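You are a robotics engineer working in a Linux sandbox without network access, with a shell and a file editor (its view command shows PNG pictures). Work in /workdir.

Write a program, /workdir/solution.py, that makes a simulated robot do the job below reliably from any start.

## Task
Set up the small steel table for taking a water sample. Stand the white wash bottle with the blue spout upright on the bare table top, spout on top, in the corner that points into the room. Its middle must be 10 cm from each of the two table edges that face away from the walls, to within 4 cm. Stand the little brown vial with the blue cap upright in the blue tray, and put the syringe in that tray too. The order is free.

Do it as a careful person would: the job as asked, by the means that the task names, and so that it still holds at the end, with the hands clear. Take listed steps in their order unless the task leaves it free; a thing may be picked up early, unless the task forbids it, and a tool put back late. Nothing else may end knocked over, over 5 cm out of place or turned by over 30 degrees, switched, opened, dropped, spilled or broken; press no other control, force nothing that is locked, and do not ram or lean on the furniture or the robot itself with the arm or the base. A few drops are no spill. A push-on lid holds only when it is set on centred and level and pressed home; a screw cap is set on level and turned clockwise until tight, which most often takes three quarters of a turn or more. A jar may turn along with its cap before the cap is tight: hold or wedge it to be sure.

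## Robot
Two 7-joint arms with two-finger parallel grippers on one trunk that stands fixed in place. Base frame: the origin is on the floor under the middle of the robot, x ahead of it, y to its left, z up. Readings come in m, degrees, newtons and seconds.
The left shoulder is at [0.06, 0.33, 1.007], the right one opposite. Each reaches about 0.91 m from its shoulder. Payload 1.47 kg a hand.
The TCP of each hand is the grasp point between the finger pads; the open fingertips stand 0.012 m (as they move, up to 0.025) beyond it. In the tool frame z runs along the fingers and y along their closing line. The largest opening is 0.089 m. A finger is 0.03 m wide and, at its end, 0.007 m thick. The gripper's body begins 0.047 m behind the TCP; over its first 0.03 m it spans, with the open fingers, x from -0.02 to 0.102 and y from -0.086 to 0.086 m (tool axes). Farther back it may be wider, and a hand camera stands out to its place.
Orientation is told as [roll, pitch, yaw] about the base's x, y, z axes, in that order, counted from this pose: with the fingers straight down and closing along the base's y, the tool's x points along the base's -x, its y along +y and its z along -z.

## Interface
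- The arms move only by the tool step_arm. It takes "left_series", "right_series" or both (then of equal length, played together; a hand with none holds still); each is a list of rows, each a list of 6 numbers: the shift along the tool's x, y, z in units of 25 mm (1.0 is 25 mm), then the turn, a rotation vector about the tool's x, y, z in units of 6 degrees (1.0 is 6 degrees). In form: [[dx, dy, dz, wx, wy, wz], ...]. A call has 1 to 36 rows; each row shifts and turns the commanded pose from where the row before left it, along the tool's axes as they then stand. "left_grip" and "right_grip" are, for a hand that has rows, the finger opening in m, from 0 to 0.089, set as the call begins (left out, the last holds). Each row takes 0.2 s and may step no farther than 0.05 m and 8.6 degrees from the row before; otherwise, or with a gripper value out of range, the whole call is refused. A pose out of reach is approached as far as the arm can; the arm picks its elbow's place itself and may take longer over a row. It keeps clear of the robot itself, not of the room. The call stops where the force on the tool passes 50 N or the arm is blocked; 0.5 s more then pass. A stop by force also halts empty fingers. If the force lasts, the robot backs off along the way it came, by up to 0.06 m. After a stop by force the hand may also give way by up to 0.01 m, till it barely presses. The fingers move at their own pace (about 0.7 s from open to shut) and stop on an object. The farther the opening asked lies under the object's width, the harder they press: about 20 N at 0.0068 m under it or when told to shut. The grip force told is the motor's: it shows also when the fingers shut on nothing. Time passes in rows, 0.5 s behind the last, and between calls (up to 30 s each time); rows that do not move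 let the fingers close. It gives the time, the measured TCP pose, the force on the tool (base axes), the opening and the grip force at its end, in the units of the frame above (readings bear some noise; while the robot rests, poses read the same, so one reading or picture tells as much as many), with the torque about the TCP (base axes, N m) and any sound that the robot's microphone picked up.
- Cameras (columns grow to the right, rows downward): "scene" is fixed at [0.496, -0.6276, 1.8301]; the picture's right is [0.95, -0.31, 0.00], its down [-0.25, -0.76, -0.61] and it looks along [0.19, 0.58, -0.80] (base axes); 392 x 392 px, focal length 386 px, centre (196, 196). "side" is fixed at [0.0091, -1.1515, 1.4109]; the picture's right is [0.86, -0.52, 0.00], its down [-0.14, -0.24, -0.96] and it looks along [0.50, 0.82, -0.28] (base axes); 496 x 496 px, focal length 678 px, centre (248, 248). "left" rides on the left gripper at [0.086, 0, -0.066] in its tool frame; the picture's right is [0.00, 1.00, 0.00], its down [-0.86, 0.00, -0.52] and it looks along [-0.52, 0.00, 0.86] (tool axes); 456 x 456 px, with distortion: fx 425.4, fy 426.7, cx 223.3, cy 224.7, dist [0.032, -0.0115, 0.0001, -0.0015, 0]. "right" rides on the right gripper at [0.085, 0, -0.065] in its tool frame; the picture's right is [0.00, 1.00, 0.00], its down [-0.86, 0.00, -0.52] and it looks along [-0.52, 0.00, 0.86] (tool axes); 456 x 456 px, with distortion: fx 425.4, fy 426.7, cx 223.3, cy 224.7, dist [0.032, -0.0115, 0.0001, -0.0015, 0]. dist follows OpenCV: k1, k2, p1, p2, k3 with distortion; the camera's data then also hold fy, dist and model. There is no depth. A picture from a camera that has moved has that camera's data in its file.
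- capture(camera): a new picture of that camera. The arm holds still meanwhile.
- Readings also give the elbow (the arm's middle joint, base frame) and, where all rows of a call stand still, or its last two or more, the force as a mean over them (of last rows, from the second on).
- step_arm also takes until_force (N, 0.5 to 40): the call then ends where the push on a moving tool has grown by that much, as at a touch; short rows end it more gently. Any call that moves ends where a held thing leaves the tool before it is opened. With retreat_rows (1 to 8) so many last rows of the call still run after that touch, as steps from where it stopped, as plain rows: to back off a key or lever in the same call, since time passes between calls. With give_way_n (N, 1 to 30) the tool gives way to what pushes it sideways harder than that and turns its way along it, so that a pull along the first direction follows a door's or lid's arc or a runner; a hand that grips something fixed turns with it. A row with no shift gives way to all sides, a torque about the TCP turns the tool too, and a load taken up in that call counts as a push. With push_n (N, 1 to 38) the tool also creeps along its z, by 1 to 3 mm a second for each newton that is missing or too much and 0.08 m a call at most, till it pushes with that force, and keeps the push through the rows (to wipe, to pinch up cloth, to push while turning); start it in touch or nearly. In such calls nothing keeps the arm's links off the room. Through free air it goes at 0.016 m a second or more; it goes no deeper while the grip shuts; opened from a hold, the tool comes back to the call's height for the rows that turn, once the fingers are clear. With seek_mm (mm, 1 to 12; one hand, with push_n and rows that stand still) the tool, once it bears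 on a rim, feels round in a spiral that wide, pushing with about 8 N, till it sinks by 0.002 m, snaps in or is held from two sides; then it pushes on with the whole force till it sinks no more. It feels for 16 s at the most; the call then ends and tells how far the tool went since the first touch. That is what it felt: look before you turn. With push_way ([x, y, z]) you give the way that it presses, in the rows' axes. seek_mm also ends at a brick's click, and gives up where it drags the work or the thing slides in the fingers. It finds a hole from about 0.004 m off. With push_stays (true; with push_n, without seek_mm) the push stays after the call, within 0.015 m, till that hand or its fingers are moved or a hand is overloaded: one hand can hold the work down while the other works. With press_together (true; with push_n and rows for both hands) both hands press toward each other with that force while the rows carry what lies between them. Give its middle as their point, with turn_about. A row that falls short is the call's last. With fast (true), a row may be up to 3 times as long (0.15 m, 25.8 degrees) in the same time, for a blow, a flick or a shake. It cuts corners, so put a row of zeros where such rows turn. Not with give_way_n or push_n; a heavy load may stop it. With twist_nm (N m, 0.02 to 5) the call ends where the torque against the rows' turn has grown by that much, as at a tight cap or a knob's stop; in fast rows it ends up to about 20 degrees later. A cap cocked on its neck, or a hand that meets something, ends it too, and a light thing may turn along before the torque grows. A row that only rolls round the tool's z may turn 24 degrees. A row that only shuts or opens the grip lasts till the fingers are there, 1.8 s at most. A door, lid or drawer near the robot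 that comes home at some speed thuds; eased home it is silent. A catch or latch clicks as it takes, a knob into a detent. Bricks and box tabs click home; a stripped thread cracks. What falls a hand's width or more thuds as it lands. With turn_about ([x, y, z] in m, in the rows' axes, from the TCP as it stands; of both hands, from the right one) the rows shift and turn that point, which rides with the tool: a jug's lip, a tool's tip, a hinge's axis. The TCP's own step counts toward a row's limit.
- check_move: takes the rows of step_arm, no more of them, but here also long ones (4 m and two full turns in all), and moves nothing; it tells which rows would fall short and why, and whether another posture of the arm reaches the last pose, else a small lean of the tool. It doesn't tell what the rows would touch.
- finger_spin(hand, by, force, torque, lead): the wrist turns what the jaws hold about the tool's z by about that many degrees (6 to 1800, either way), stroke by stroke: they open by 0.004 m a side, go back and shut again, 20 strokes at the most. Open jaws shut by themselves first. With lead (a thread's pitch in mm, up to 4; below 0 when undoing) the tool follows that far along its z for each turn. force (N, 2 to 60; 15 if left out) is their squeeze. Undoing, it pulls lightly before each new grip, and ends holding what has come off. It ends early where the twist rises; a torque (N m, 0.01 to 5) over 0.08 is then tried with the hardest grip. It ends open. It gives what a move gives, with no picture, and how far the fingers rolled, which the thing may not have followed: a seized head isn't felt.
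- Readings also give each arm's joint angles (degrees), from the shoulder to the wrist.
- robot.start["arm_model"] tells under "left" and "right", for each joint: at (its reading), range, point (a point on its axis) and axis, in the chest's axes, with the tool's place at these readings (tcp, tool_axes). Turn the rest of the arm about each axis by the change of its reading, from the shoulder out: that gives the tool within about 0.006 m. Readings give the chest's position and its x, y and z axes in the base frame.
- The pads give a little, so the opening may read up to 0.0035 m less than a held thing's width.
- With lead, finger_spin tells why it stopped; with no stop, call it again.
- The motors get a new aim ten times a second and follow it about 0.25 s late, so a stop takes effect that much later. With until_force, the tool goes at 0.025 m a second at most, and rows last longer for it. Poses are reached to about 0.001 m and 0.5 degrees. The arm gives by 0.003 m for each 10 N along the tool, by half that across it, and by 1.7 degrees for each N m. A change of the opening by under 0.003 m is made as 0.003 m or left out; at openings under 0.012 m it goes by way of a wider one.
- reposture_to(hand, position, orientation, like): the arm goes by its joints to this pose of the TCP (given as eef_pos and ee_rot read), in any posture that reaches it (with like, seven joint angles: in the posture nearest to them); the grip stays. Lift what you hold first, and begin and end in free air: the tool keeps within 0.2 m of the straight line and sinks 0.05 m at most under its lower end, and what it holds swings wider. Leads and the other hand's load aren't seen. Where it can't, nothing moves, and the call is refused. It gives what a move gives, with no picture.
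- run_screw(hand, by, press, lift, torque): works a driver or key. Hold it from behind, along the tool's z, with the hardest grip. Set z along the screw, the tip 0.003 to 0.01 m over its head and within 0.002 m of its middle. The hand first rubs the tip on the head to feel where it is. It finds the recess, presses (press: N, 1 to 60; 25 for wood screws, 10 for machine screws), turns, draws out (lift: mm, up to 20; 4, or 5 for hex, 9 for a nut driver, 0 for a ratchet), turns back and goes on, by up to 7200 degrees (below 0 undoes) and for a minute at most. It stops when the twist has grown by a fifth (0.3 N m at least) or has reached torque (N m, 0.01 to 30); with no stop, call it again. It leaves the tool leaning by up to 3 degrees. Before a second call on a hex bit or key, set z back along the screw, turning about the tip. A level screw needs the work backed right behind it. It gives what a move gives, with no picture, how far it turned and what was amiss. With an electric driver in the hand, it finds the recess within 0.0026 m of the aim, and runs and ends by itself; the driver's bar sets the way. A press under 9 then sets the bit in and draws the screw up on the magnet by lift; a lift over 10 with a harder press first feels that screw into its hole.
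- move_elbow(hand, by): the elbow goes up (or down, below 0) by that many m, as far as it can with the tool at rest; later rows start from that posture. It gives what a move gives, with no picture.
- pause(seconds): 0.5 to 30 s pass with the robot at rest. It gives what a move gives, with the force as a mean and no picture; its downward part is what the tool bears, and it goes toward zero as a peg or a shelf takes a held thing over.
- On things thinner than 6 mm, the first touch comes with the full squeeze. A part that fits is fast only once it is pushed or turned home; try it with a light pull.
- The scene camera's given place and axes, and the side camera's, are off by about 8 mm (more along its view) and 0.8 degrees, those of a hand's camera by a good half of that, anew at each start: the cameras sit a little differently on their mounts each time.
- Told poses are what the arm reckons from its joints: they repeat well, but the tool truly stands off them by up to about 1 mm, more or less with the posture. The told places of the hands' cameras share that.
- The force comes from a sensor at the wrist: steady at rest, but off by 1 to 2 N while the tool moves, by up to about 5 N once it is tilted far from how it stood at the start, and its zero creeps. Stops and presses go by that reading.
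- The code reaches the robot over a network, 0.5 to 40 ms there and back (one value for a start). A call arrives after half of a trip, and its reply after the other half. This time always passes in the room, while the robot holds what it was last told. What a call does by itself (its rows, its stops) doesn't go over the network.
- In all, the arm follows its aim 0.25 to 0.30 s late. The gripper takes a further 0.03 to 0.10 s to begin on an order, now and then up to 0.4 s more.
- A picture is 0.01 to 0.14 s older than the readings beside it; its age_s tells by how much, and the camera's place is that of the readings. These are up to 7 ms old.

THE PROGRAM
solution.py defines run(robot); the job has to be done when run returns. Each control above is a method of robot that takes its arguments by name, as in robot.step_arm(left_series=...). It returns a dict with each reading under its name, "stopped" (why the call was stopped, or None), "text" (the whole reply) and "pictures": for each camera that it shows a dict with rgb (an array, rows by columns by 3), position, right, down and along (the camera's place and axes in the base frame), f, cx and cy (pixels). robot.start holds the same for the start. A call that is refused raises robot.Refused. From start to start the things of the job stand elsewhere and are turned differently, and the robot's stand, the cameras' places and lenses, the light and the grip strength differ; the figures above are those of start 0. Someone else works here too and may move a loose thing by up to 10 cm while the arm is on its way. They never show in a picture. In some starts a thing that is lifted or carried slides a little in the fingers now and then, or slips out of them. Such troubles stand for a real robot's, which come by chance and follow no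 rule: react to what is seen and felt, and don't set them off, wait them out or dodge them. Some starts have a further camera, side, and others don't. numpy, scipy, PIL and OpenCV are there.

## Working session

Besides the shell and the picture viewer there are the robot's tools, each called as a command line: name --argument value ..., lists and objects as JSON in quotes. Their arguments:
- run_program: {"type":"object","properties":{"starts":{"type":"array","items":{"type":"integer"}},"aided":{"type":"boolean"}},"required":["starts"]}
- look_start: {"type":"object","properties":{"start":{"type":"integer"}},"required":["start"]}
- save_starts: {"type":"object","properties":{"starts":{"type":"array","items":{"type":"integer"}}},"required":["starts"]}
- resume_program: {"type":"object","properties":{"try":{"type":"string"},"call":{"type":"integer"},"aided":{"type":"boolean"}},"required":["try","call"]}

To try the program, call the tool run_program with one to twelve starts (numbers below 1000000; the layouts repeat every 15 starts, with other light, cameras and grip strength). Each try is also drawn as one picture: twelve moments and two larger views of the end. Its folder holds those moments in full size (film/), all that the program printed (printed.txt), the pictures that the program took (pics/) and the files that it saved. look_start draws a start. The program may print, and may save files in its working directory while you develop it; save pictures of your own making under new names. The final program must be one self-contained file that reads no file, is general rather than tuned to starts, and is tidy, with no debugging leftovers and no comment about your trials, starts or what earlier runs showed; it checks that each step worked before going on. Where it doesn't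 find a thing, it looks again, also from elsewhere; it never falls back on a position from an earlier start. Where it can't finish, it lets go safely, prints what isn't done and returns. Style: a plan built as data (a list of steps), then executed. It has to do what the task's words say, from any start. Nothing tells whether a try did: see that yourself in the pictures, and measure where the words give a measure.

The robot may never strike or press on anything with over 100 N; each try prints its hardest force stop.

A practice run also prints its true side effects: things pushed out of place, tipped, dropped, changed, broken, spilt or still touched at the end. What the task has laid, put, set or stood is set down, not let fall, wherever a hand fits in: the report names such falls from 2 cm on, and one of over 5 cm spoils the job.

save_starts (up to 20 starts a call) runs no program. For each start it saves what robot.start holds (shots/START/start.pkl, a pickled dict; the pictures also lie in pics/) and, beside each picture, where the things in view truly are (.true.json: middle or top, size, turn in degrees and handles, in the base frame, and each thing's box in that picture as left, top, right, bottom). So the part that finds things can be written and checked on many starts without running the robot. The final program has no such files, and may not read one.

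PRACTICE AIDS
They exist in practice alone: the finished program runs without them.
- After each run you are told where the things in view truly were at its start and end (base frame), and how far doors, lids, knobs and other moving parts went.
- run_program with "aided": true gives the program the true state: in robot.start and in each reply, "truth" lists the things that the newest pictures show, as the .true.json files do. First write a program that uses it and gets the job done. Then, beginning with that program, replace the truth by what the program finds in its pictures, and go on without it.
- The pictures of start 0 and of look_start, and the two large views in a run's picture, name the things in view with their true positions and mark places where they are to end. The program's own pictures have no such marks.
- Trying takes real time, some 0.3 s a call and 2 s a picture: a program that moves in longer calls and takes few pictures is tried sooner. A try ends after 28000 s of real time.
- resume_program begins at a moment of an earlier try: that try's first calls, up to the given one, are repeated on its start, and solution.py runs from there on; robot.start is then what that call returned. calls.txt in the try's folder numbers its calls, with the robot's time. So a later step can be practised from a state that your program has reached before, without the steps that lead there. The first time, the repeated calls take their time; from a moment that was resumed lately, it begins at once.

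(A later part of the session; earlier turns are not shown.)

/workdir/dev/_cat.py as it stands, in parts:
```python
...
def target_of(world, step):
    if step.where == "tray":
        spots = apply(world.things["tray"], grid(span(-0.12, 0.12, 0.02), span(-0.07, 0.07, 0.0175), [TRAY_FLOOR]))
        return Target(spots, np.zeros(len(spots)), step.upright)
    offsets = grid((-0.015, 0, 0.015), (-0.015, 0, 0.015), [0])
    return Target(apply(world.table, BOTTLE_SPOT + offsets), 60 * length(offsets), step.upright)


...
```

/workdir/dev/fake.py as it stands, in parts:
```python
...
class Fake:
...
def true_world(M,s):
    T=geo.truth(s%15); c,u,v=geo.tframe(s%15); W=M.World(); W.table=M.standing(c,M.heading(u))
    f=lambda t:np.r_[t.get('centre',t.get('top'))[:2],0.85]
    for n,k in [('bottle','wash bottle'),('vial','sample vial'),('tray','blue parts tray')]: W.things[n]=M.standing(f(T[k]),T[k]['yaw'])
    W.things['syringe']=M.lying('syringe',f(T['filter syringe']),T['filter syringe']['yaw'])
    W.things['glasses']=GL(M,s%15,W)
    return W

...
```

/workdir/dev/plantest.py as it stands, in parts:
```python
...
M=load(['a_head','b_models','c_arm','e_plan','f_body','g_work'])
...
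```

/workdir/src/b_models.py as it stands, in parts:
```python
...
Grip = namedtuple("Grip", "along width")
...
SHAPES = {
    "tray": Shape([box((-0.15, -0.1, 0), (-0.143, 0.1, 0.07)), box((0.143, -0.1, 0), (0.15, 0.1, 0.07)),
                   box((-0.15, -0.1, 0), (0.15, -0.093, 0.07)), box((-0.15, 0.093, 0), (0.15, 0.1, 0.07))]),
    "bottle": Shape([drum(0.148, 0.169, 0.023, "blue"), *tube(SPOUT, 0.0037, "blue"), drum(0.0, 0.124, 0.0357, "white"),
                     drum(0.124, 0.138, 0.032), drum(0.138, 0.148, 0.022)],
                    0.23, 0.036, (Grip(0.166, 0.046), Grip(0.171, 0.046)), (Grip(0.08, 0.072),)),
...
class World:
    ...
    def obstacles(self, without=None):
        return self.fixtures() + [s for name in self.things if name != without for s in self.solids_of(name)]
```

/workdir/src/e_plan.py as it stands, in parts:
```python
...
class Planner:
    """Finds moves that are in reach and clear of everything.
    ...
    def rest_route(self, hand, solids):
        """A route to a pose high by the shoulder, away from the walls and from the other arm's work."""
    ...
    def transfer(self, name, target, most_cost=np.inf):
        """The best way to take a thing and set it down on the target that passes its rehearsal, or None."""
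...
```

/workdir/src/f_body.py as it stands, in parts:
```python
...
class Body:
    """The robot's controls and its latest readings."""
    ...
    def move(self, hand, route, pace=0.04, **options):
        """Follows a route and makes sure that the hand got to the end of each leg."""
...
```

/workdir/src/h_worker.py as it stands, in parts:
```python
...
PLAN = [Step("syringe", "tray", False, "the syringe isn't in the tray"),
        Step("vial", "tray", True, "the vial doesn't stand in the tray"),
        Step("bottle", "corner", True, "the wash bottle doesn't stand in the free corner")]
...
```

```bash
cd /workdir && cat src/d_sight.py src/d_table.py
```

```text
# ------------------------------------------------------------------------------------------------
# Seeing
# ------------------------------------------------------------------------------------------------

COLOURS = ("blue", "white", "brown", "black", "tray")
SET_OFF = np.array([0.3, 0.0, 0.0, 0.7, 0.8])       # how much it tells against an edge if the colour goes on beyond it
SHARP, SOFT = 0, 1

# Points on edges, each with its piece of the edge as a vector, a point just inside and one just outside the shape,
# its colour, and the pose that it belongs to.
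Outline = namedtuple("Outline", "points tangents inner outer colour owner")


def ramp(values, low, high):
    return np.clip((values - low) / (high - low), 0, 1)


def blur(image, width):
    return cv2.GaussianBlur(image, (0, 0), width)


def edge_directions(image, scale, faint=0.022):
    """The way that edges run, as cosine and sine of the doubled angle: so a jumble cancels out."""
    smooth = blur(image, 0.8 * scale)
    across, down = (cv2.Sobel(smooth, cv2.CV_32F, *way, scale=scale / 8) for way in ((1, 0), (0, 1)))
    xx, xy, yy = (across ** 2).sum(-1), (across * down).sum(-1), (down ** 2).sum(-1)
    return np.dstack([yy - xx, -2 * xy]) / (xx + yy + faint ** 2)[..., None]


def edges_of(part):
    """The edges of a box, or of a cylinder taken as a prism: the vectors of an outline and both faces' normals."""
    count = 4 if not part.cylinder else 16 if part.half[0] > 0.005 else 8
    normals = turn(Z, np.arange(count) * 360 / count)[:, :3, 0]
    ring = turn(Z, (np.arange(count) + 0.5) * 360 / count)[:, :3, 0] * part.half * (1 if part.cylinder else 2 ** 0.5)
    up, step = part.half[2] * Z, max(part.half.max() / 8, 0.004)
    rows = []
    for i in range(count):
        for start, end, face in ((ring[i] - up, ring[i] + up, normals[(i + 1) % count]),
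                                 (ring[i - 1] + up, ring[i] + up, Z), (ring[i - 1] - up, ring[i] - up, -Z)):
            pieces = int(np.ceil(length(end - start) / step))
            for point in start + (np.arange(pieces)[:, None] + 0.5) / pieces * (end - start):
                inward = point * np.minimum(0.45, 0.008 / part.half)
                rows.append((point, (end - start) / pieces, point - inward, point + 1.5 * inward, normals[i], face))
    return np.array(rows) @ part.pose[:3, :3].T + np.outer([1, 0, 1, 1, 0, 0], place(part.pose))


class Look:
    """How a shape shows in pictures. Its first part is the mark by which it is first looked for."""

    def __init__(self, parts, step, turn_step, whole_turn=360, has_nose=False):
        self.parts, self.step, self.has_nose = parts, step, has_nose
        self.turns = np.arange(0, whole_turn, turn_step)
        self.colours = np.array([COLOURS.index(part.colour) if part.colour else -1 for part in parts])
        edges = {i: edges_of(part) for i, part in enumerate(parts) if part.colour}
        self.edges = np.concatenate(list(edges.values()))
        self.part = np.concatenate([np.full(len(rows), i) for i, rows in edges.items()])

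    def outline(self, eyes):
        """The outlines as seen from eyes (n, 3) in the shape's frame, without what its own parts hide."""
        points, faces = self.edges[:, 0], self.edges[:, 4:]
        fronts = np.einsum("ni,kfi->nkf", eyes, faces) > (points[:, None] * faces).sum(-1)
        owner, index = np.nonzero(fronts[..., 0] != fronts[..., 1])
        for i, part in enumerate(self.parts):
            alike = self.colours[self.part[index]] == self.colours[i]
            met = part.hit(eyes[owner], self.edges[index, np.where(alike, 0, 2)] - eyes[owner])
            shows = (self.part[index] == i) | (met > np.where(alike, 9, 1))
            owner, index = owner[shows], index[shows]
        return Outline(*np.swapaxes(self.edges[index, :4], 0, 1), self.colours[self.part[index]], owner)

    def probes(self):
        """A few points inside the coloured parts, and their colours."""
        chosen = np.linspace(0, len(self.edges) - 1, 16).astype(int)
        return self.edges[chosen, 2], self.colours[self.part[chosen]]


# With the steps in place and in turn by which each is searched for.
LOOKS = {"tray": Look([box((-0.15, -0.099, 0.002), (0.15, 0.099, 0.067), "tray")], 0.008, 4, whole_turn=180),
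         "bottle": Look(SHAPES["bottle"].parts, 0.005, 4, has_nose=True),
         "glasses": Look(SHAPES["glasses"].parts[:10], 0.003, 3),
         "syringe": Look(SHAPES["syringe"].parts, 0.004, 4),
         "vial": Look(SHAPES["vial"].parts, 0.004, 8)}


class View:
    """A picture as maps of colours and edge directions, with the pose of the camera that took it."""

    def __init__(self, picture):
        self.focal = np.array([picture["f"], picture.get("fy", picture["f"])])
        self.centre = np.array([picture["cx"], picture["cy"]])
        self.size = picture["rgb"].shape[1::-1]
        self.pose = shift(picture["position"])
        self.pose[:3, :3] = Rotation.from_matrix(np.c_[picture["right"], picture["down"], picture["along"]]).as_matrix()
        lens = np.r_[np.c_[np.diag(self.focal), self.centre], [Z]]
        straight = cv2.initUndistortRectifyMap(lens, np.array(picture.get("dist", np.zeros(5)), float), None, lens,
                                               self.size, cv2.CV_32FC1)
        rgb = cv2.remap(picture["rgb"].astype(np.float32), *straight, cv2.INTER_LINEAR, None, cv2.BORDER_REPLICATE)
        self.rgb = rgb = blur(rgb, 0.6) / rgb.max(-1).mean()
        level = rgb.max(-1)
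        blue = ramp((rgb[..., 2] - rgb[..., 0]) / (rgb[..., 2] + rgb[..., 0] + 0.15), 0.12, 0.3)
        black = (1 - blue) * ramp(level, 0.8, 0.55)
        label = 0.7 * (1 - blue) * ramp(level, 0.5, 1.1)
        self.colours = np.stack([blue * ramp(level, 0.1, 0.7), (1 - blue) * ramp(level, 0.75, 1.15),
                                 np.maximum(black, label), black, blue])
        self.depth = np.full(level.shape, 9, np.float32)        # of whatever is known to stand in the way
        self.known_directions = {}

    def directions(self, scale):
        """The picture's edge directions at a scale, sharp and soft."""
        if scale not in self.known_directions:
            sharp = edge_directions(self.rgb, scale)
            self.known_directions[scale] = sharp, 1.4 * blur(sharp, 2.5 * scale)
        return self.known_directions[scale]

    def to_camera(self, points):
        return (points - place(self.pose)) @ self.pose[:3, :3]

    def pixels(self, points):
        """Where points, given in the camera's axes, show."""
        return points[..., :2] / np.maximum(points[..., 2:], 1e-3) * self.focal + self.centre

    def locate(self, points):
        """The rows and columns of points in the camera's axes, and whether they can be seen."""
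        pixels = self.pixels(points) + 0.5
        column, row = (np.clip(pixels[..., i], 1, self.size[i] - 2).astype(int) for i in (0, 1))
        within = (np.abs(pixels[..., 0] - column) < 1) & (np.abs(pixels[..., 1] - row) < 1) & (points[..., 2] > 0.03)
        return row, column, within & (points[..., 2] < self.depth[row, column] + 0.004)

    def evidence(self, outline, poses, focus):
        """For each pose and colour, the length of outline in view, and how much of it the picture bears out."""
        poses = np.linalg.inv(self.pose) @ poses
        vectors = np.stack(outline[:4], 1) @ np.swapaxes(poses[outline.owner, :3, :3], 1, 2)
        points, inner, outer = (vectors[:, i] + place(poses)[outline.owner] for i in (0, 2, 3))
        across, down = (self.pixels(points + vectors[:, 1] / 2) - self.pixels(points - vectors[:, 1] / 2)).T
        squared = across ** 2 + down ** 2 + 1e-9
        row, column, seen = self.locate(points)
        scale = 4 - int(np.searchsorted([0.125, 0.2, 0.36], np.median(points[seen, 2]) if seen.any() else 1))
        cosine, sine = self.directions(scale)[focus][row, column].T
        agreement = (cosine * (across ** 2 - down ** 2) + sine * 2 * across * down) / squared
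        inside, outside = (self.colours[(outline.colour, *self.locate(where)[:2])] for where in (inner, outer))
        weights = np.sqrt(squared) * seen / scale
        borne = weights * inside * (1 - SET_OFF[outline.colour] * outside) * (0.2 + 0.8 * agreement)
        slots = outline.owner * len(COLOURS) + outline.colour
        return np.stack([np.bincount(slots, values, len(poses) * len(COLOURS)).reshape(len(poses), -1)
                         for values in (weights, borne)])


def likeness(evidence):
    """From 0 to 1, how well every colour of a shape is borne out; what is barely seen stays doubtful."""
    seen, borne = evidence
    shares = np.clip((borne + 0.2 * 15) / (seen + 15), 0.02, 2)
    weights = np.sqrt(seen) + 1e-6
    return np.exp((weights * np.log(shares)).sum(-1) / weights.sum(-1))


def evidence_for(name, poses, views, focus=SHARP):
    inverse = np.linalg.inv(poses)
    return sum((view.evidence(LOOKS[name].outline(apply(inverse, [place(view.pose)])[:, 0]), poses, focus)
                for view in views), np.zeros((2, len(poses), len(COLOURS))))


def glance(views, points, colours):
    """How well points (..., 3) show the colours that they should have, in the views that see them."""
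    total, count = 0.0, 0.01
    for view in views:
        row, column, seen = view.locate(view.to_camera(points))
        total, count = total + seen * view.colours[colours, row, column], count + seen
    return total / count


def has_lost_colour(name, pose, view):
    """Whether most of what a view shows of a thing's place has other colours than the thing."""
    look = LOOKS[name]
    row, column, seen = view.locate(view.to_camera(apply(pose, look.edges[:, 2])))
    return seen.sum() > 10 and view.colours[look.colours[look.part], row, column][seen].mean() < 0.5


def showing(views, name, pose):
    """The views in which some of a thing at this pose can be seen."""
    return [view for view in views if view.locate(view.to_camera(apply(pose, LOOKS[name].edges[::3, 0])))[2].any()]


def spun(name, pose, views):
    """The pose turned about its own axis till most of its outline is borne out; as it is, if in doubt."""
    poses = pose @ turn(Z, np.arange(0, 360, 6))
    seen, borne = evidence_for(name, poses, views, SOFT).sum(-1)
    return poses[np.argmax(borne - 0.3 * seen + 2.0 * (np.arange(len(poses)) == 0))]


def refine(name, pose, views):
    """The best fit near a pose on level ground, and its likeness."""
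    look, views = LOOKS[name], showing(views, name, pose)
    points = look.edges[:, 0]
    reach = np.ptp(apply(pose, points)[:, :2], axis=0).max() / 2
    pivot = 0 * Z if is_upright(pose) else points.mean(0)
    moves = grid((0, -1, 1), (0, -1, 1), (0, -1, 1) if reach > 0.02 else [0])
    for size, focus in ((0.002, SOFT), (0.001, SHARP), (0.0005, SHARP)):
        if look.has_nose and size > 0.0005:
            pose = spun(name, pose, views)
        for _ in range(8):
            centre = apply(pose, [pivot])[0]
            poses = shift(centre + size * moves * [1, 1, 0]) @ turn(Z, np.degrees(size / reach) * moves[:, 2])
            poses = poses @ shift(-centre) @ pose
            fits = likeness(evidence_for(name, poses, views, focus))
            pose = poses[np.argmax(fits)]
            if np.argmax(fits) == 0:
                break
    return pose, fits.max()


def search(name, views, spots, fits_in):
    """The best fit of a thing, standing or lying, with its mark over one of the spots; and its likeness."""
    look, shape = LOOKS[name], SHAPES[name]
    stances = [(np.eye(4), [0] if shape.standing_grips else look.turns)]
    if shape.lying_grips:
        stances = stances[:bool(shape.standing_grips)] + [(lying(name, 0 * Z, 0), look.turns)]
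    points, colours = look.probes()
    found = []
    for stance, turns in stances:
        mark = place(stance @ look.parts[0].pose)
        marked = spots[glance(views, spots + mark * Z, look.colours[0]) > 0.5]
        turned = turn(Z, turns) @ shift(-mark * [1, 1, 0]) @ stance
        if not len(marked):
            continue
        rough = np.array([glance(views, marked[:, None] + apply(pose, points), colours).mean(1) for pose in turned])
        best = np.argsort(-rough, axis=None)[:2500 if len(turns) > 1 else None]
        poses = shift(marked[best % len(marked)]) @ turned[best // len(marked)]
        fits = np.concatenate([likeness(evidence_for(name, some, views, SOFT))
                               for some in np.array_split(poses, len(poses) // 500 + 1)])
        ends = apply(poses, points[[0, -1]])
        for _ in range(3):
            i = np.argmax(fits)
            if fits[i] > 0.25:
                found.append(refine(name, poses[i], views))
                fits[length(ends - ends[i]).max(1) < 0.015] = 0
    return max((fit for fit in found if fits_in(fit[0])), key=lambda fit: fit[1], default=(None, 0.0))


class HandView(View):
    """A view from a hand's camera, which has the hand's own fingers in the way."""

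    def __init__(self, picture, hand, tool, opening):
        super().__init__(picture)
        self.hand, self.tool, self.opening, self.told = hand, tool, opening, self.pose

    def hide(self, solids):
        """Notes what the fingers and these solids hide."""
        pixels = np.dstack(np.meshgrid(*(np.arange(1.5, side, 4) for side in self.size)))
        rays = np.insert((pixels - self.centre) / self.focal, 2, 1, -1) @ self.pose[:3, :3].T
        depth = np.minimum.reduce([np.full(rays.shape[:2], 9.0)] + [s.hit(place(self.pose), rays) for s in solids])
        self.depth = cv2.resize(depth.astype(np.float32), self.size, interpolation=cv2.INTER_NEAREST)
        balls = finger_balls(self.opening)
        for centre, radius in zip(self.to_camera(apply(self.tool, balls[:, :3])), balls[:, 3]):
            if centre[2] > max(1.5 * radius, length(centre[:2]) / 2):
                cv2.circle(self.depth, self.pixels(centre).round().astype(int).tolist(),
                           int(1.15 * self.focal[0] * radius / centre[2] + 3), 0.0, -1)


def holes_in(view, cell=0.002):
    """The middles of the round holes that a view shows at the height of the table top."""
    corner = np.array([0.0, -1.1, TABLE_HEIGHT])
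    plane = corner + cell * np.insert(np.dstack(np.meshgrid(np.arange(1.4 / cell), np.arange(2.2 / cell))), 2, 0, -1)
    pixels = view.pixels(view.to_camera(plane)).astype(np.float32)
    directions = edge_directions(cv2.remap(view.rgb, pixels, None, cv2.INTER_LINEAR), 1, 0.015)
    offsets = np.arange(-8, 9) + 1j * np.arange(-8, 9)[:, None]
    ring = np.exp(-(np.abs(offsets) - HOLE_RADIUS / cell) ** 2)
    ring = -ring / ring.sum() * np.exp(2j * np.angle(offsets))
    roundness = cv2.filter2D(directions[..., 0], -1, ring.real) + cv2.filter2D(directions[..., 1], -1, ring.imag)
    highest = cv2.dilate(roundness, cv2.getStructuringElement(cv2.MORPH_ELLIPSE, (25, 25)))
    peaks = np.nonzero((roundness > 0.55) & (roundness == highest))
    down, across = np.gradient(roundness)
    bend = np.minimum(cv2.Laplacian(roundness, -1)[peaks] / 2, -1e-3)
    return plane[peaks] - cell * np.c_[across[peaks] / bend, down[peaks] / bend, 0 * bend]


def table_around(sightings):
    """The table's pose from the holes that several views show, measured from the rows nearest to the robot."""
    ways, holes = [], []
    for points in sightings:
        first, second = np.nonzero(np.abs(cdist(points, points) - HOLE_PITCH) < 0.003)
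        ways += list(heading(points[second] - points[first]))
        holes += list(points[np.bincount(first, minlength=len(points)) >= 2])
    if len(holes) < 20:
        return None
    yaw = np.angle(np.exp(4j * np.radians(ways)).sum(), deg=True) / 4
    yaw += 90 * np.floor((heading(np.mean(holes, 0)) - yaw) / 90)
    low, high = np.sort(apply(turn(Z, -yaw), holes), 0)[[1, -2]]
    return turn(Z, yaw) @ shift(np.maximum(low + HOLES.max(0), (low + high) / 2))


def mount_by_fingers(views):
    """The shift and roll that a hand's camera has on its mount, from where it sees the black fingertips."""
    view = views[-1]
    bright = ramp(np.max([view.rgb.max(-1) for view in views], 0), 0.3, 0.8)
    one = np.linspace(*FINGERTIP_EDGES.swapaxes(0, 1), 8) + [0, view.opening / 2, fingertip(view.opening)]
    points = apply(np.linalg.inv(view.told) @ view.tool, np.stack([one, one * [1, -1, 1]]))
    along = np.gradient(view.pixels(points), axis=1)
    outward = (along[..., ::-1] * np.reshape([1, -1, -1, 1], (2, 1, 1, 2)) / length(along)[..., None]).reshape(-1, 2)
    coarse, fine = grid(span(-9, 9, 1), span(-9, 9, 1), span(-12, 12, 2), [0]), grid(*[span(-2, 2, 1)] * 4)
    mount = np.eye(4)
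    for width, moves in ((8, 0.002 * coarse), (4, 0.001 * fine), (2, 0.0005 * fine), (2, 0.0002 * fine)):
        mounts = mount @ shift(moves[:, :3]) @ turn(Z, 500 * moves[:, 3])
        pixels = view.pixels(apply(np.linalg.inv(mounts), points.reshape(-1, 3)))
        outer, inner = (cv2.remap(blur(bright, width / 2), np.float32(pixels + side * width * outward), None,
                                  cv2.INTER_LINEAR, None, cv2.BORDER_REPLICATE) for side in (1, -1))
        mount = mounts[np.argmax((outer - inner).sum(1))]
    return mount


def settle(table, views, sightings):
    """The table's pose, and each camera's tilt about its fingertips, that bring the holes onto their grid."""
    def unpack(values):
        tilts = {}
        for hand, tilt in zip(HANDS, values[3:].reshape(2, 3)):
            tilts[hand] = shift(FINGERTIPS_SEEN) @ turn(X, tilt[0]) @ turn(Y, tilt[1]) @ turn(Z, tilt[2])
            tilts[hand] = tilts[hand] @ shift(-FINGERTIPS_SEEN)
        return table @ shift(0.01 * values[:3] * [1, 1, 0]) @ turn(Z, values[2]), tilts

    def misfit(values):
        pose, tilts = unpack(values)
        errors = [0.5 * values[3:] / np.tile([0.5, 0.5, 0.15], 2)]
        for view, points in zip(views, sightings):
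            camera = np.linalg.inv(pose) @ view.pose @ tilts[view.hand]
            rays = view.to_camera(points) @ camera[:3, :3].T
            holes = place(camera) - rays * place(camera)[2] / rays[:, 2:]
            errors.append((holes - HOLES[cdist(holes, HOLES).argmin(1)])[:, :2].ravel() / 0.002)
        return np.concatenate(errors)

    rough = least_squares(misfit, np.zeros(9), loss="cauchy", f_scale=4.0)
    return unpack(least_squares(misfit, rough.x, loss="cauchy", f_scale=0.5).x)


SURE, PLAUSIBLE, GONE = 0.55, 0.38, 0.22        # likenesses
IN_PLAIN_VIEW = 45                              # length of outline


class Sight:
    """Keeps the world up to date from pictures."""

    def __init__(self, body, world):
        self.body, self.world = body, world
        self.mounts = {hand: np.eye(4) for hand in HANDS}

    def view(self, hand):
        view = HandView(self.body.picture(hand), hand, self.body.tool(hand), self.body.opening(hand))
        view.pose = view.told @ self.mounts[hand]
        return view

    def find_table(self, views):
        self.world.table = table_around([holes_in(view) for view in views])
        return self.world.table is not None

    def calibrate(self, views):
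        """Finds how the hands' cameras sit on their mounts, and with that the table's true place."""
        for hand in HANDS:
            own = [view for view in views if view.hand == hand]
            self.mounts[hand] = mount_by_fingers(own or [self.view(hand)])
        for view in views:
            view.pose = view.told @ self.mounts[view.hand]
        sightings = [holes_in(view) for view in views]
        table = table_around(sightings)
        if table is None:
            raise NoWay("the table top wasn't seen from above")
        self.world.table, tilts = settle(table, views, sightings)
        for hand in HANDS:
            self.mounts[hand] = self.mounts[hand] @ tilts[hand]
        for view in views:
            view.pose = view.told @ self.mounts[view.hand]

    def screen(self, name, views):
        """Notes in the views what the other things hide, and gives their solids."""
        others = [other for other in self.world.things if other not in (name, "glasses")]
        solids = [solid for other in others for solid in self.world.solids_of(other, 0.0)]
        for view in views:
            view.hide(solids)
        return solids

    def find(self, name, views, within=np.inf):
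        """Looks for a thing where it was, then around that place. Notes the best fit and gives its likeness."""
        world, step = self.world, LOOKS[name].step
        others, last = self.screen(name, views), world.things.get(name)
        pose, fit = (None, 0.0) if last is None else refine(name, last, views)
        if fit < SURE or length(place(pose) - place(last)) > 0.008:
            spots = apply(world.table, grid(*(span(-half, half, step) for half in TABLE_HALF)))
            if last is not None:
                spots = spots[length(spots - place(last)) < within]
            if name != "tray":
                spots[:, 2] = world.ground(spots)
            pose, fit = max((pose, fit + 0.03), search(name, views, spots, lambda at: room_around(name, at, others) > -0.008),
                            key=lambda found: found[1])
        if fit >= PLAUSIBLE:
            world.things[name] = pose
        return fit

    def shows(self, name, view):
        self.screen(name, [view])
        return evidence_for(name, self.world.things[name][None], [view])[0].sum() > IN_PLAIN_VIEW

    def check_others(self, name, view):
        """Makes sure that the other things in plain view are still where they were."""
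        for other, pose in self.world.things.items():
            if other != name and self.shows(other, view):
                pose, fit = refine(other, pose, [view])
                if fit < GONE and has_lost_colour(other, pose, view):
                    raise Setback(f"the {other} isn't where it was")

    def check(self, name, view, leeway):
        """Makes sure that a thing is where it should be, if the view shows that place, and notes just where."""
        if self.shows(name, view):
            before = ends(name, self.world.things[name])
            if self.find(name, [view], 0.2) < PLAUSIBLE or length(ends(name, self.world.things[name]) - before).max() > leeway:
                raise Setback(f"the {name} isn't where it should be")
```

```bash
cd /workdir && cat dev/exp_slip.py dev/mkexp.sh dev/logtail.py dev/rp.py dev/lg.sh dev/plantest.py; ls runs
```

```text
# ---- experiment: how things land when they leave the fingers
import traceback
NAMES={'wash bottle':'bottle','sample vial':'vial','filter syringe':'syringe','blue parts tray':'tray','safety glasses':'glasses'}
_out=open('debug.txt','w')
def log(*a): print(*a,file=_out,flush=True)
class TrueSight:
    def __init__(s,body,world): s.body,s.world=body,world; s.T={}
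    def take(s,truth):
        W=s.world
        for t in truth:
            n=NAMES.get(t['name'])
            if not n: continue
            c=np.array(t.get('centre',t.get('top')),float); f=np.r_[c[:2],0.85]; s.T[n]=(c.round(3).tolist(),t.get('yaw'),t.get('tilt'))
            if n=='glasses': W.things[n]=standing(f,t['yaw']+180); continue
            if n=='tray': W.things[n]=standing(f,t['yaw']); continue
            f[2]=W.ground([c])[0]
            if n=='syringe' or t['tilt']>45: W.things[n]=lying(n,f,t['yaw'])
            else: W.things[n]=standing(f,t['yaw'])@shift([-0.004*(n=='bottle'),0,0])
    def look(s,c='scene'): s.take(s.body.robot.capture(camera=c)['truth'])
    def view(s,h): return h
    def check_others(s,*a): pass
    def check(s,name,h,leeway):
        if leeway>0.012: return
        b=ends(name,s.world.things[name]); s.look(h)
        if length(ends(name,s.world.things[name])-b).max()>leeway: raise Setback('moved')
def run(robot):
    w=Worker(robot); w.find_table(); S=w.sight=TrueSight(w.body,w.world); W=w.world
    for t in robot.start['truth']:
        if t['name']=='service table': W.table=standing(t['top'],t['yaw']+180)
    S.take(robot.start['truth']); w.rest(*HANDS); S.look()
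    W.things.setdefault('glasses',W.table@shift([0.245,0.02,0]))
    home=middle(THING,W.things[THING])*[1,1,0]+0.85*Z; step=[s for s in PLAN if s.name==THING][0]
    for i in range(ROUNDS):
        target=target_near(w.planner,home,step.upright) if is_done(W,step) else target_of(W,step)
        t=w.planner.transfer(THING,target)
        if not t: print('none'); break
        g=W.things[THING]@t.hold.grasp; tilt=round(np.degrees(np.arccos(-g[2,2]))); h=t.hold.hand
        info={}
        old=w.let_go
        def lg(hold): info.update(p=place(w.body.tool(h)).round(3),w=w.body.opening(h),g=w.body.squeeze(h),way=round(heading(w.body.tool(h)[:3,2]))); old(hold)
        w.let_go=lg
        try: w.move_thing(t); r='ok'
        except (Setback,NoWay) as e: r='SLIP' if 'left the tool' in str(e) or 'slipped' in str(e) else str(e)[:70]
        w.let_go=old
        try: w.rest(h)
        except Setback as e: print(e); break
        S.T.pop(THING,0); S.look()
        log(r,tilt,info,S.T.get(THING))
        if THING not in S.T: print(r,tilt,'LOST'); break
        up=S.T[THING][2]<20
        print(f"{r}{tilt}"+('' if r=='ok' else 'up' if up else 'DOWN'),end=' ')
        if not up and step.upright: break
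#!/bin/bash
cd /workdir; (cat src/*.py; echo; echo "$1"; cat dev/exp_slip.py) > solution.py; python3 -m py_compile solution.py

# ---- dev logging
import pickle as _pk, traceback as _tb, time as _tm, sys as _sys
_out=open('debug.txt','w')
def _log(*a): print(*a,file=_out,flush=True)
_NAMES={'wash bottle':'bottle','sample vial':'vial','filter syringe':'syringe','blue parts tray':'tray','safety glasses':'glasses'}
_W=[]
class _Spy:
    def __init__(s,r): s.r=r; s.start=r.start; s.Refused=r.Refused; s.log=[('start',None,r.start)]; s.n=0; s.state=r.start; s.last={}; s.snaps={}
    def __getattr__(s,name):
        def f(**kw):
            s.n+=1
            if _W: s.snaps[s.n]=dict(table=_W[0].world.table,things=dict(_W[0].world.things),mounts=dict(_W[0].sight.mounts),attempts=list(_W[0].planner.attempts))
            out=getattr(s.r,name)(**kw)
            if name=='capture':
                out=dict(out); out['state']={k:v for k,v in s.state.items() if k not in('pictures','truth','text','arm_model')}; out['call']=s.n
                s.log.append((name,kw,out)); _log(f'    #{s.n} capture',kw['camera'])
                for t in out.get('truth',[]):
                    n=_NAMES.get(t['name'])
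                    if not n: continue
                    key=(np.round(t.get('centre',t.get('top')),3).tolist(),t.get('yaw'),t.get('tilt'))
                    if n and s.last.get(n)!=key: _log('         truth',n,*key); s.last[n]=key
            else:
                s.state=out
                h=kw.get('hand') or ('left' if 'left_series' in kw else 'right')
                s.log.append((name,{k:v for k,v in kw.items()},{k:v for k,v in out.items() if k not in ('pictures',)}))
                if name=='step_arm' and (h+'_grip' in kw or 'until_force' in kw) or out['stopped']:
                    _log(f"    #{s.n} t{out['time']} {h} {({k:v for k,v in kw.items() if 'series' not in k and k not in ('like','position','orientation')})} z {out[h+'_eef_pos'][2]} w {out[h+'_gripper_width']} g {out[h+'_finger_force']} F {out[h+'_wrist_force']} {(out['stopped'] or '')[:90]} {out.get('sound','')}")
            return out
        return f
def _wrap(cls,name,before=None,after=None):
    old=getattr(cls,name)
    def new(self,*a,**k):
        if before: before(self,*a,**k)
        try: r=old(self,*a,**k)
        except (Setback,NoWay) as e: _log('  !!',name,e); raise
        if after: after(self,r,*a,**k)
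        return r
    setattr(cls,name,new)
def _found(self,r,name,views,*a):
    p=self.world.things.get(name)
    _log(f'      find {name} {len(views)}v {r:.2f}',*(() if p is None else (middle(name,p).round(3),'up' if is_upright(p) else 'lying',round(heading(p[:3,0 if is_upright(p) else 2])))))
def _moving(self,t):
    h=t.hold; g=self.world.things[h.name]@h.grasp
    _log(f'TRANSFER {h.name} {h.hand} cost {t.cost:.1f} tilt {np.degrees(np.arccos(-g[2,2])):.0f} op {h.opening:.3f} el {h.elbow} to',middle(h.name,t.goal).round(3))
    print(h.name[0]+h.hand[0],end=' ')
_wrap(Sight,'find',None,_found); _wrap(Worker,'move_thing',_moving); _wrap(Worker,'survey',lambda s:_log('SURVEY'))
_wrap(Sight,'calibrate',None,lambda s,r,v:_log('  table',place(s.world.table).round(4),heading(s.world.table[:3,0]).round(2),len(v),'views',*[(place(m)*1000).round(1) for m in s.mounts.values()]))
_wrap(Worker,'feel_down',None,lambda s,r,*a:_log(f'   touch {r*1000:.1f} mm'))
_wrap(Worker,'rest',None,lambda s,r,*h:[_log('  !! no rest',x) for x in h if x not in s.resting]); _wrap(Worker,'work',lambda s,p:_W.append(s))
_run=run
def run(robot):
    spy=_Spy(robot); t=_tm.time()
    try: _run(spy)
    except Exception as e: _tb.print_exc(file=_out); _out.flush(); print('CRASH',repr(e)[:150])
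    finally: _pk.dump(spy.log,open('log.pkl','wb')); _pk.dump(spy.snaps,open('snaps.pkl','wb'))
    print('real',round(_tm.time()-t))
"""replay helpers: state of a dev run at a call"""
from fake import *
import cv2
M=load(['a_head','b_models','c_arm','d_sight','d_table','e_plan','f_body','g_work','h_worker'])
np.set_printoptions(precision=3,suppress=True,linewidth=200)
class Run:
    def __init__(s,name):
        s.L=pickle.load(open(f'/workdir/runs/{name}/log.pkl','rb')); s.S=pickle.load(open(f'/workdir/runs/{name}/snaps.pkl','rb')); s.start=s.L[0][2]
    def at(s,n):
        """worker with the world as before call n and the readings after it"""
        w=M.Worker(s); r=s.L[n][2]; w.body.readings=r.get('state',r); S=s.S[n]
        w.world.table=S['table']; w.world.things.update(S['things']); w.sight.mounts=dict(S['mounts']); w.planner.attempts=list(S['attempts']); return w
    def view(s,n,w=None):
        w=w or s.at(n); r=s.L[n][2]; h=s.L[n][1]['camera']; b=M.Body(s); b.readings=r['state']
        V=M.HandView(r['pictures'][h],h,b.tool(h),b.opening(h)); V.pose=V.told@w.sight.mounts[h]; return V
    def caps(s,lo=0,hi=9999): return [n for n,(k,_,_) in enumerate(s.L) if k=='capture' and lo<=n<=hi]
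def draw(im,V,n,pose,col=(0,0,255),z=1):
    o=M.LOOKS[n].outline(M.apply(np.linalg.inv(pose),[V.pose[:3,3]])); P=V.to_camera(M.apply(pose,o.points))
    for uv,s in zip(V.pixels(P),V.locate(P)[2]): cv2.circle(im,tuple(((np.clip(uv,-99,999)+0.5)*z).astype(int).tolist()),1,col if s else (0,255,255),-1)
def shown(V,size=456): return cv2.resize(np.clip(V.rgb[:,:,::-1]*140,0,255).astype(np.uint8),(size,size))
#!/bin/bash
# lg.sh RUN [from] [to] : compact debug log
grep -v -E "'(left|right)_grip': 0.089|^    #[0-9]+ capture" /workdir/runs/$1/debug.txt | sed -e 's/stopped in row/STOP/; s/the force on the tool changed by as much.*/touch/; s/the commanded pose.*//; s/(left hand)//; s/(right hand)//; s/^ *//' | cut -c1-170 | sed -n "${2:-1},${3:-999}p"
from fake import *
M=load(['a_head','b_models','c_arm','e_plan','f_body','g_work'])
M.PLAN=[M.Step('syringe','tray',False,''),M.Step('vial','tray',True,''),M.Step('bottle','corner',True,'')]
np.set_printoptions(precision=3,suppress=True,linewidth=200)
def solve(B,W,P,verbose=True):
    def rest(h):
        r=P.rest_route(h,W.obstacles())
        if r is None: print('  no rest',h); return
        B.move(h,r)
    for h in M.HANDS: rest(h)
    print('  rest',[B.tool(h)[:3,3] for h in M.HANDS])
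    for n in range(7):
        todo=[s for s in M.PLAN if not M.is_done(W,s)]
        if not todo: return True
        t=time.time()
        T=M.next_transfer(P,todo)
        if T is None: print('   FAIL',[s.name for s in todo],round(time.time()-t,1)); return False
        H=T.hold; name=H.name; where=str(len(T.target.spots)); h=H.hand; g=W.things[name]@H.grasp; t=time.time()-t
        B.move(h,P.travel(h,M.backed_off(g),H.opening,W.obstacles(),H.elbow)[0]); B.move(h,[M.line(B.tool(h),g)]); q=B.joints(h)
        route=P.carry(H,B.tool(h),B.joints(h),T.goal)
        if not route: print('   carry failed'); B.move(h,[M.line(B.tool(h),M.backed_off(B.tool(h)))]); rest(h); continue
        B.move(h,route); q2=B.joints(h)
        W.things[name]=T.goal
        B.move(h,[M.line(B.tool(h),M.backed_off(B.tool(h)))])
        print(f'   {name:7} {where:6} {h[0]} c{T.cost:.1f} t{t:.0f} tilt {np.degrees(np.arccos(-g[2,2])):.0f} op {H.opening:.3f} el {H.elbow:.0f} lift {route[0][-1][2,3]-g[2,3]:.3f}',*q.round().astype(int),'|',*q2.round().astype(int))
        rest(h)
if __name__=='__main__':
  for s in map(int,sys.argv[1:]):
    R=Fake(M,s); B=M.Body(R); W=true_world(M,s); P=M.Planner(B,W); print('start',s,end='')
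    solve(B,W,P)
002_start9
003_start0
004_start0
005_start0
006_start0
007_start1
007_start10
007_start11
007_start12
007_start2
007_start3
007_start4
007_start5
007_start6
007_start7
007_start8
007_start9
008_start3
009_start105
009_start106
009_start107
009_start109
009_start110
009_start112
009_start113
009_start114
009_start116
009_start117
009_start118
009_start119
010_start105
010_start110
011_start106
011_start107
011_start109
011_start110
011_start111
011_start112
011_start113
011_start114
011_start116
011_start117
011_start118
011_start119
012_start0
013_start0
014_start0
015_start106
015_start11
015_start110
015_start113
015_start116
015_start117
015_start2
015_start4
```

```bash
cd /workdir && for r in runs/015_*; do echo == $r; cat $r/debug.txt; done; cat dev/fake.py
```

```text
== runs/015_start106
ok 40 {'p': array([0.478, 0.053, 1.027]), 'w': 0.0461, 'g': 16.5, 'way': 45} ([0.479, 0.06, 0.965], 120.0, 0)
ok 40 {'p': array([ 0.855, -0.314,  1.028]), 'w': 0.0457, 'g': 16.6, 'way': 0} ([0.861, -0.311, 0.965], 78.0, 0)
ok 40 {'p': array([0.477, 0.054, 1.027]), 'w': 0.0461, 'g': 16.6, 'way': 45} ([0.478, 0.061, 0.965], 120.0, 0)
ok 40 {'p': array([ 0.856, -0.316,  1.027]), 'w': 0.0457, 'g': 16.2, 'way': 0} ([0.861, -0.312, 0.965], 77.0, 0)
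SLIP 40 {'p': array([ 0.856, -0.316,  1.052]), 'w': 0.0421, 'g': 0.1, 'way': 2} ([0.863, -0.307, 0.965], 75.0, 0)
== runs/015_start11
== runs/015_start110
ok 40 {'p': array([0.478, 0.053, 1.028]), 'w': 0.0456, 'g': 9.0, 'way': 45} ([0.484, 0.055, 0.965], -32.0, 0)
SLIP 40 {'p': array([0.477, 0.054, 1.052]), 'w': 0.042, 'g': 0.1, 'way': 42} ([0.491, 0.05, 0.965], -29.0, 0)
SLIP 40 {'p': array([0.485, 0.049, 1.051]), 'w': 0.042, 'g': 0.0, 'way': 46} ([0.491, 0.053, 0.965], -29.0, 0)
ok 40 {'p': array([ 0.83 , -0.34 ,  1.029]), 'w': 0.0456, 'g': 9.5, 'way': 0} ([0.836, -0.343, 0.965], -77.0, 0)
SLIP 40 {'p': array([ 0.83 , -0.339,  1.052]), 'w': 0.042, 'g': 0.0, 'way': -2} ([0.936, -0.211, 0.884], 59.0, 91)
== runs/015_start113
SLIP 60 {'p': array([ 0.756, -0.3  ,  1.05 ]), 'w': 0.0416, 'g': 0.1, 'way': 42} ([0.796, -0.283, 0.965], 85.0, 0)
ok 40 {'p': array([ 0.442, -0.03 ,  1.028]), 'w': 0.0461, 'g': 9.7, 'way': 30} ([0.445, -0.025, 0.965], 105.0, 0)
ok 40 {'p': array([ 0.819, -0.421,  1.026]), 'w': 0.0455, 'g': 8.6, 'way': 0} ([0.829, -0.417, 0.965], 60.0, 0)
SLIP 40 {'p': array([ 0.823, -0.42 ,  1.052]), 'w': 0.0416, 'g': 0.0, 'way': 0} ([0.841, -0.424, 0.965], 52.0, 0)
SLIP 40 {'p': array([ 0.758, -0.305,  1.052]), 'w': 0.0419, 'g': 0.1, 'way': 5} ([0.79, -0.36, 0.965], 60.0, 0)
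== runs/015_start116
== runs/015_start117
ok 80 {'p': array([0.476, 0.051, 1.018]), 'w': 0.0452, 'g': 8.3, 'way': 45} ([0.478, 0.055, 0.965], -135.0, 0)
ok 50 {'p': array([ 0.879, -0.192,  1.026]), 'w': 0.0452, 'g': 10.1, 'way': 15} ([0.882, -0.184, 0.965], 105.0, 0)
ok 50 {'p': array([0.484, 0.052, 1.023]), 'w': 0.0459, 'g': 12.2, 'way': 135} ([0.473, 0.052, 0.965], -135.0, 0)
ok 50 {'p': array([ 0.879, -0.192,  1.023]), 'w': 0.0459, 'g': 11.5, 'way': 15} ([0.881, -0.184, 0.965], 105.0, 0)
SLIP 50 {'p': array([ 0.61 , -0.024,  1.048]), 'w': 0.0419, 'g': 0.2, 'way': 97} ([0.644, -0.041, 0.965], 175.0, 0)
== runs/015_start2
SLIP 40 {'p': array([ 0.693, -0.228,  1.084]), 'w': 0.0416, 'g': 0.0, 'way': 3} ([0.705, -0.232, 0.965], -36.0, 0)
ok 40 {'p': array([0.442, 0.019, 1.026]), 'w': 0.0455, 'g': 9.3, 'way': 45} ([0.45, 0.024, 0.965], 0.0, 0)
SLIP 40 {'p': array([0.443, 0.021, 1.095]), 'w': 0.0416, 'g': 0.0, 'way': 45} ([0.464, 0.02, 0.965], 9.0, 0)
ok 40 {'p': array([ 0.696, -0.226,  1.026]), 'w': 0.0455, 'g': 9.6, 'way': 15} ([0.705, -0.227, 0.965], -15.0, 0)
ok 40 {'p': array([0.443, 0.018, 1.029]), 'w': 0.0452, 'g': 9.8, 'way': 44} ([0.453, 0.022, 0.965], 17.0, 0)
== runs/015_start4
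ok 40 {'p': array([ 0.443, -0.052,  1.026]), 'w': 0.0456, 'g': 10.3, 'way': 29} ([0.451, -0.052, 0.965], -31.0, 0)
ok 40 {'p': array([ 0.844, -0.396,  1.033]), 'w': 0.0452, 'g': 9.5, 'way': 0} ([0.852, -0.398, 0.965], -63.0, 0)
ok 40 {'p': array([ 0.442, -0.053,  1.025]), 'w': 0.0456, 'g': 10.2, 'way': 30} ([0.451, -0.053, 0.965], -30.0, 0)
ok 40 {'p': array([ 0.845, -0.396,  1.027]), 'w': 0.0456, 'g': 10.1, 'way': 0} ([0.854, -0.398, 0.965], -60.0, 0)
ok 40 {'p': array([ 0.443, -0.051,  1.027]), 'w': 0.0456, 'g': 10.4, 'way': 30} ([0.451, -0.049, 0.965], -30.0, 0)
"""kinematic stand-in for the robot, to test planning offline"""
import sys,pickle,time; sys.path.insert(0,'/workdir/dev')
import geo, numpy as np
from scipy.spatial.transform import Rotation
def load(parts):
    ns={}; src=''.join(open(f'/workdir/src/{p}.py').read() for p in parts)
    import types; m=types.ModuleType('_cat'); sys.modules['_cat']=m; open('/workdir/dev/_cat.py','w').write(src); exec(compile(src,'/workdir/dev/_cat.py','exec'),m.__dict__); return m
    import importlib, _cat; return importlib.reload(_cat)
class Fake:
    class Refused(Exception): pass
    def __init__(s,M,start):
        s.M=M; s.start=pickle.load(open(f'/workdir/shots/{start}/start.pkl','rb')); s.r=dict(s.start); s.body=M.Body(s); s.rows=0
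    def step_arm(s,**kw):
        M=s.M; s.body.readings=s.r; s.r=dict(s.r); s.r['stopped']=None
        for h in M.HANDS:
            if h+'_grip' in kw: s.r[h+'_gripper_width']=kw[h+'_grip']
            if h+'_series' not in kw: continue
            T=s.body.tool(h); q=s.body.joints(h)[None]; arm=s.body.arms[h]
            assert len(kw[h+'_series'])<=36
            for row in kw[h+'_series']:
                s.rows+=1
                assert np.linalg.norm(row[:3])<=2 and np.linalg.norm(row[3:])*6<=8.6,row
                D=M.shift(np.array(row[:3])*0.025); D[:3,:3]=Rotation.from_rotvec(np.array(row[3:])*6,degrees=True).as_matrix()
                for P in M.blend(T,T@D,[0.5,1]):
                    for _ in range(3): q,e=arm.approach(q,P[None])
                T=T@D
            s.r[h+'_eef_pos']=T[:3,3].tolist(); s.r[h+'_ee_rot']=Rotation.from_matrix(T[:3,:3]*[-1,1,-1]).as_euler('xyz',degrees=True).tolist(); s.r[h+'_joint angles']=q[0].tolist()
        return s.r
    def reposture_to(s,hand,position,orientation,like):
        s.r=dict(s.r); s.r['stopped']=None; s.r[hand+'_eef_pos']=position; s.r[hand+'_ee_rot']=orientation; s.r[hand+'_joint angles']=like; return s.r
def true_world(M,s):
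    T=geo.truth(s%15); c,u,v=geo.tframe(s%15); W=M.World(); W.table=M.standing(c,M.heading(u))
    f=lambda t:np.r_[t.get('centre',t.get('top'))[:2],0.85]
    for n,k in [('bottle','wash bottle'),('vial','sample vial'),('tray','blue parts tray')]: W.things[n]=M.standing(f(T[k]),T[k]['yaw'])
    W.things['syringe']=M.lying('syringe',f(T['filter syringe']),T['filter syringe']['yaw'])
    W.things['glasses']=GL(M,s%15,W)
    return W

def GL(M,s,W):
    t=geo.truth(s).get('safety glasses')
    if t: return M.standing(np.r_[t['centre'][:2],0.85],t['yaw']+180)
    import data
    if s>12: return W.table@M.shift([0.245,0.0085,0])
    t=[k for k in data.caps(data.AIDED[s]) if 'glasses' in k['truth']][0]['truth']['glasses']
    return M.standing(np.r_[t['centre'][:2],0.85],t['yaw']+180)
```

View /workdir/runs/015_start110/film.png

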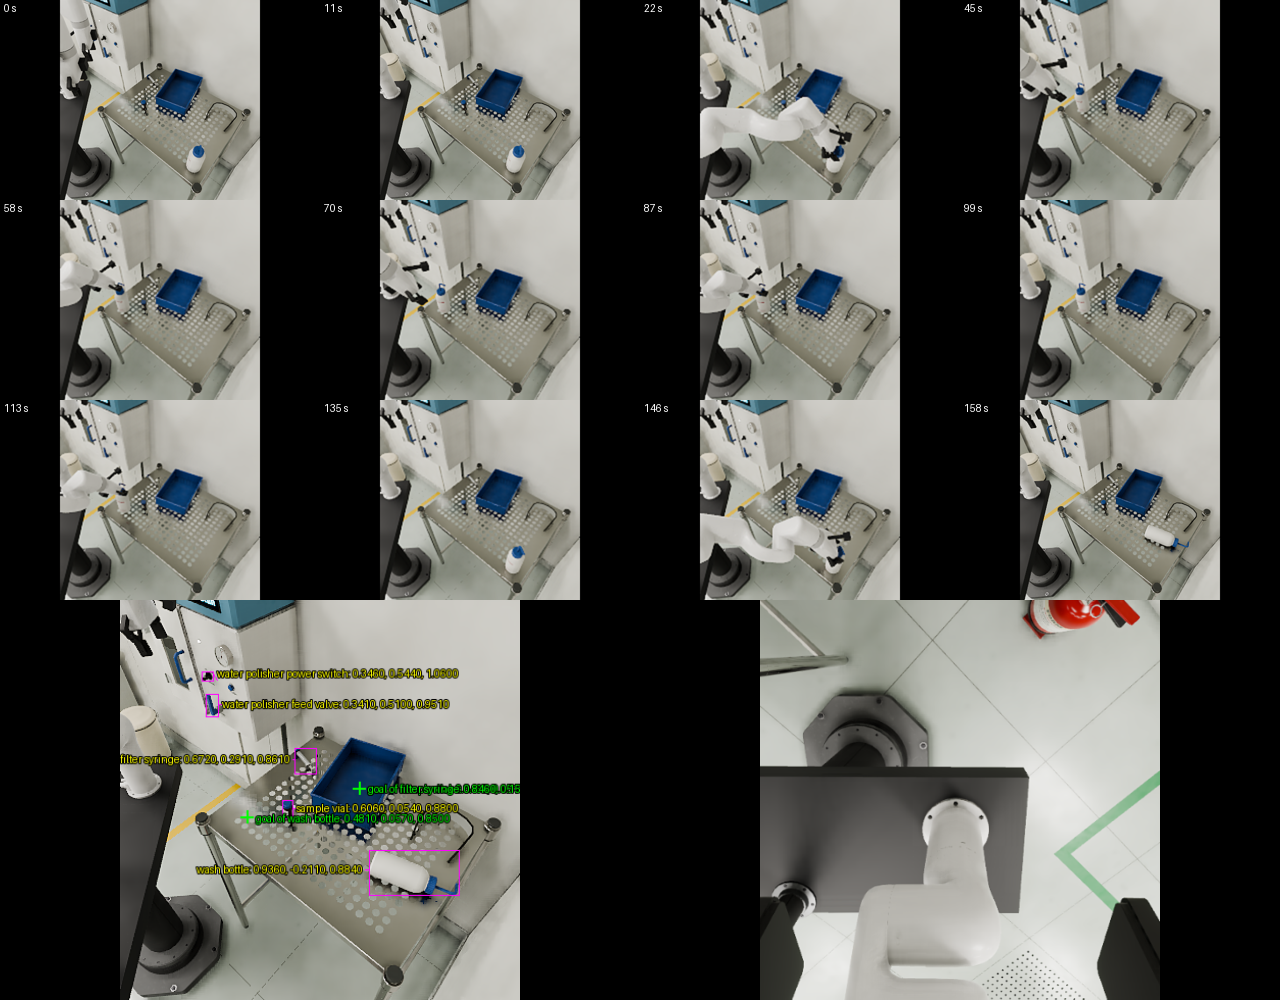

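```bash
cd /workdir
cat > dev/bodytest.py <<'E'
from plantest import *
M.SHAPES['bottle'].standing_grips=(M.Grip(0.09,0.072),M.Grip(0.1,0.072),M.Grip(0.11,0.072)) if sys.argv[1]=='body' else M.SHAPES['bottle'].standing_grips
M.BEST_TILT,M.TILT_SPREAD=(75,60) if sys.argv[1]=='body' else (30,25)
for s in map(int,sys.argv[2:]):
    R=Fake(M,s); B=M.Body(R); W=true_world(M,s); P=M.Planner(B,W)
    for h in M.HANDS: B.move(h,P.rest_route(h,W.obstacles()))
    for n in ('vial','syringe'): del W.things[n]
    t=time.time(); T=P.transfer('bottle',M.target_of(W,M.PLAN[2]))
    if T is None: print(s,'none',flush=True); continue
    g=W.things['bottle']@T.hold.grasp
    print(s,T.hold.hand,'c%.1f tilt %.0f h %.3f el %.0f t%.0f'%(T.cost,np.degrees(np.arccos(-g[2,2])),g[2,3]-.85,T.hold.elbow,time.time()-t),flush=True)
E
cd dev; export OMP_NUM_THREADS=1; (python3 bodytest.py body $(seq 0 14) > /tmp/b1.txt 2>&1 &) ; python3 bodytest.py cap $(seq 0 14) > /tmp/b2.txt 2>&1; sleep 20; paste /tmp/b1.txt /tmp/b2.txt
```

```text
0 left c0.3 tilt 70 h 0.112 el 0 t3	0 left c0.6 tilt 40 h 0.176 el 0 t2
1 right c0.2 tilt 80 h 0.101 el 0 t2	1 right c1.1 tilt 40 h 0.176 el 0 t1
2 right c0.3 tilt 80 h 0.101 el 0 t2	2 right c0.6 tilt 40 h 0.176 el 0 t2
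3 right c0.5 tilt 80 h 0.101 el 0 t2	3 right c1.3 tilt 40 h 0.176 el 0 t2
4 right c0.7 tilt 70 h 0.112 el 0 t2	4 right c0.5 tilt 40 h 0.176 el 0 t2
5 right c0.2 tilt 80 h 0.101 el 0 t1	5 right c0.9 tilt 40 h 0.176 el 0 t1
6 right c0.3 tilt 70 h 0.112 el 0 t2	6 right c0.5 tilt 40 h 0.176 el 0 t1
7 right c0.3 tilt 70 h 0.112 el 0 t2	7 right c0.8 tilt 40 h 0.176 el 0 t1
8 right c0.8 tilt 80 h 0.101 el 0 t2	8 right c4.5 tilt 80 h 0.167 el 0 t2
9 right c2.6 tilt 70 h 0.112 el 0 t2	9 right c1.8 tilt 40 h 0.176 el 0 t2
10 right c0.3 tilt 70 h 0.112 el 0 t2	10 right c0.7 tilt 40 h 0.176 el 0 t1
11 right c0.3 tilt 70 h 0.112 el 0 t2	11 right c1.1 tilt 40 h 0.176 el 0 t1
12 right c1.1 tilt 80 h 0.101 el 0 t2	12 right c4.2 tilt 80 h 0.167 el 0 t1
13 left c0.6 tilt 70 h 0.112 el 0 t2	13 left c0.8 tilt 40 h 0.176 el 0 t2
14 left c0.4 tilt 70 h 0.112 el 0 t2	14 left c0.7 tilt 40 h 0.176 el 0 t3
```

```bash
cd /workdir && dev/mkexp.sh "THING='bottle'; ROUNDS=5; BEST_TILT,TILT_SPREAD=80,40; SHAPES['bottle'].standing_grips=(Grip(0.085,0.072),Grip(0.095,0.072),Grip(0.11,0.072))" && grep -n "def has" -A4 solution.py
```

```text
634:def has_lost_colour(name, pose, view):
635-    """Whether most of what a view shows of a thing's place has other colours than the thing."""
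636-    look = LOOKS[name]
637-    row, column, seen = view.locate(view.to_camera(apply(pose, look.edges[:, 2])))
638-    return seen.sum() > 10 and view.colours[look.colours[look.part], row, column][seen].mean() < 0.5
--
1557:    def has(self, hold):
1558-        body = self.body
1559-        return abs(body.opening(hold.hand) - hold.width) < 0.005 and body.squeeze(hold.hand) > 5
1560-
1561-    def feel_down(self, hand, end):
```

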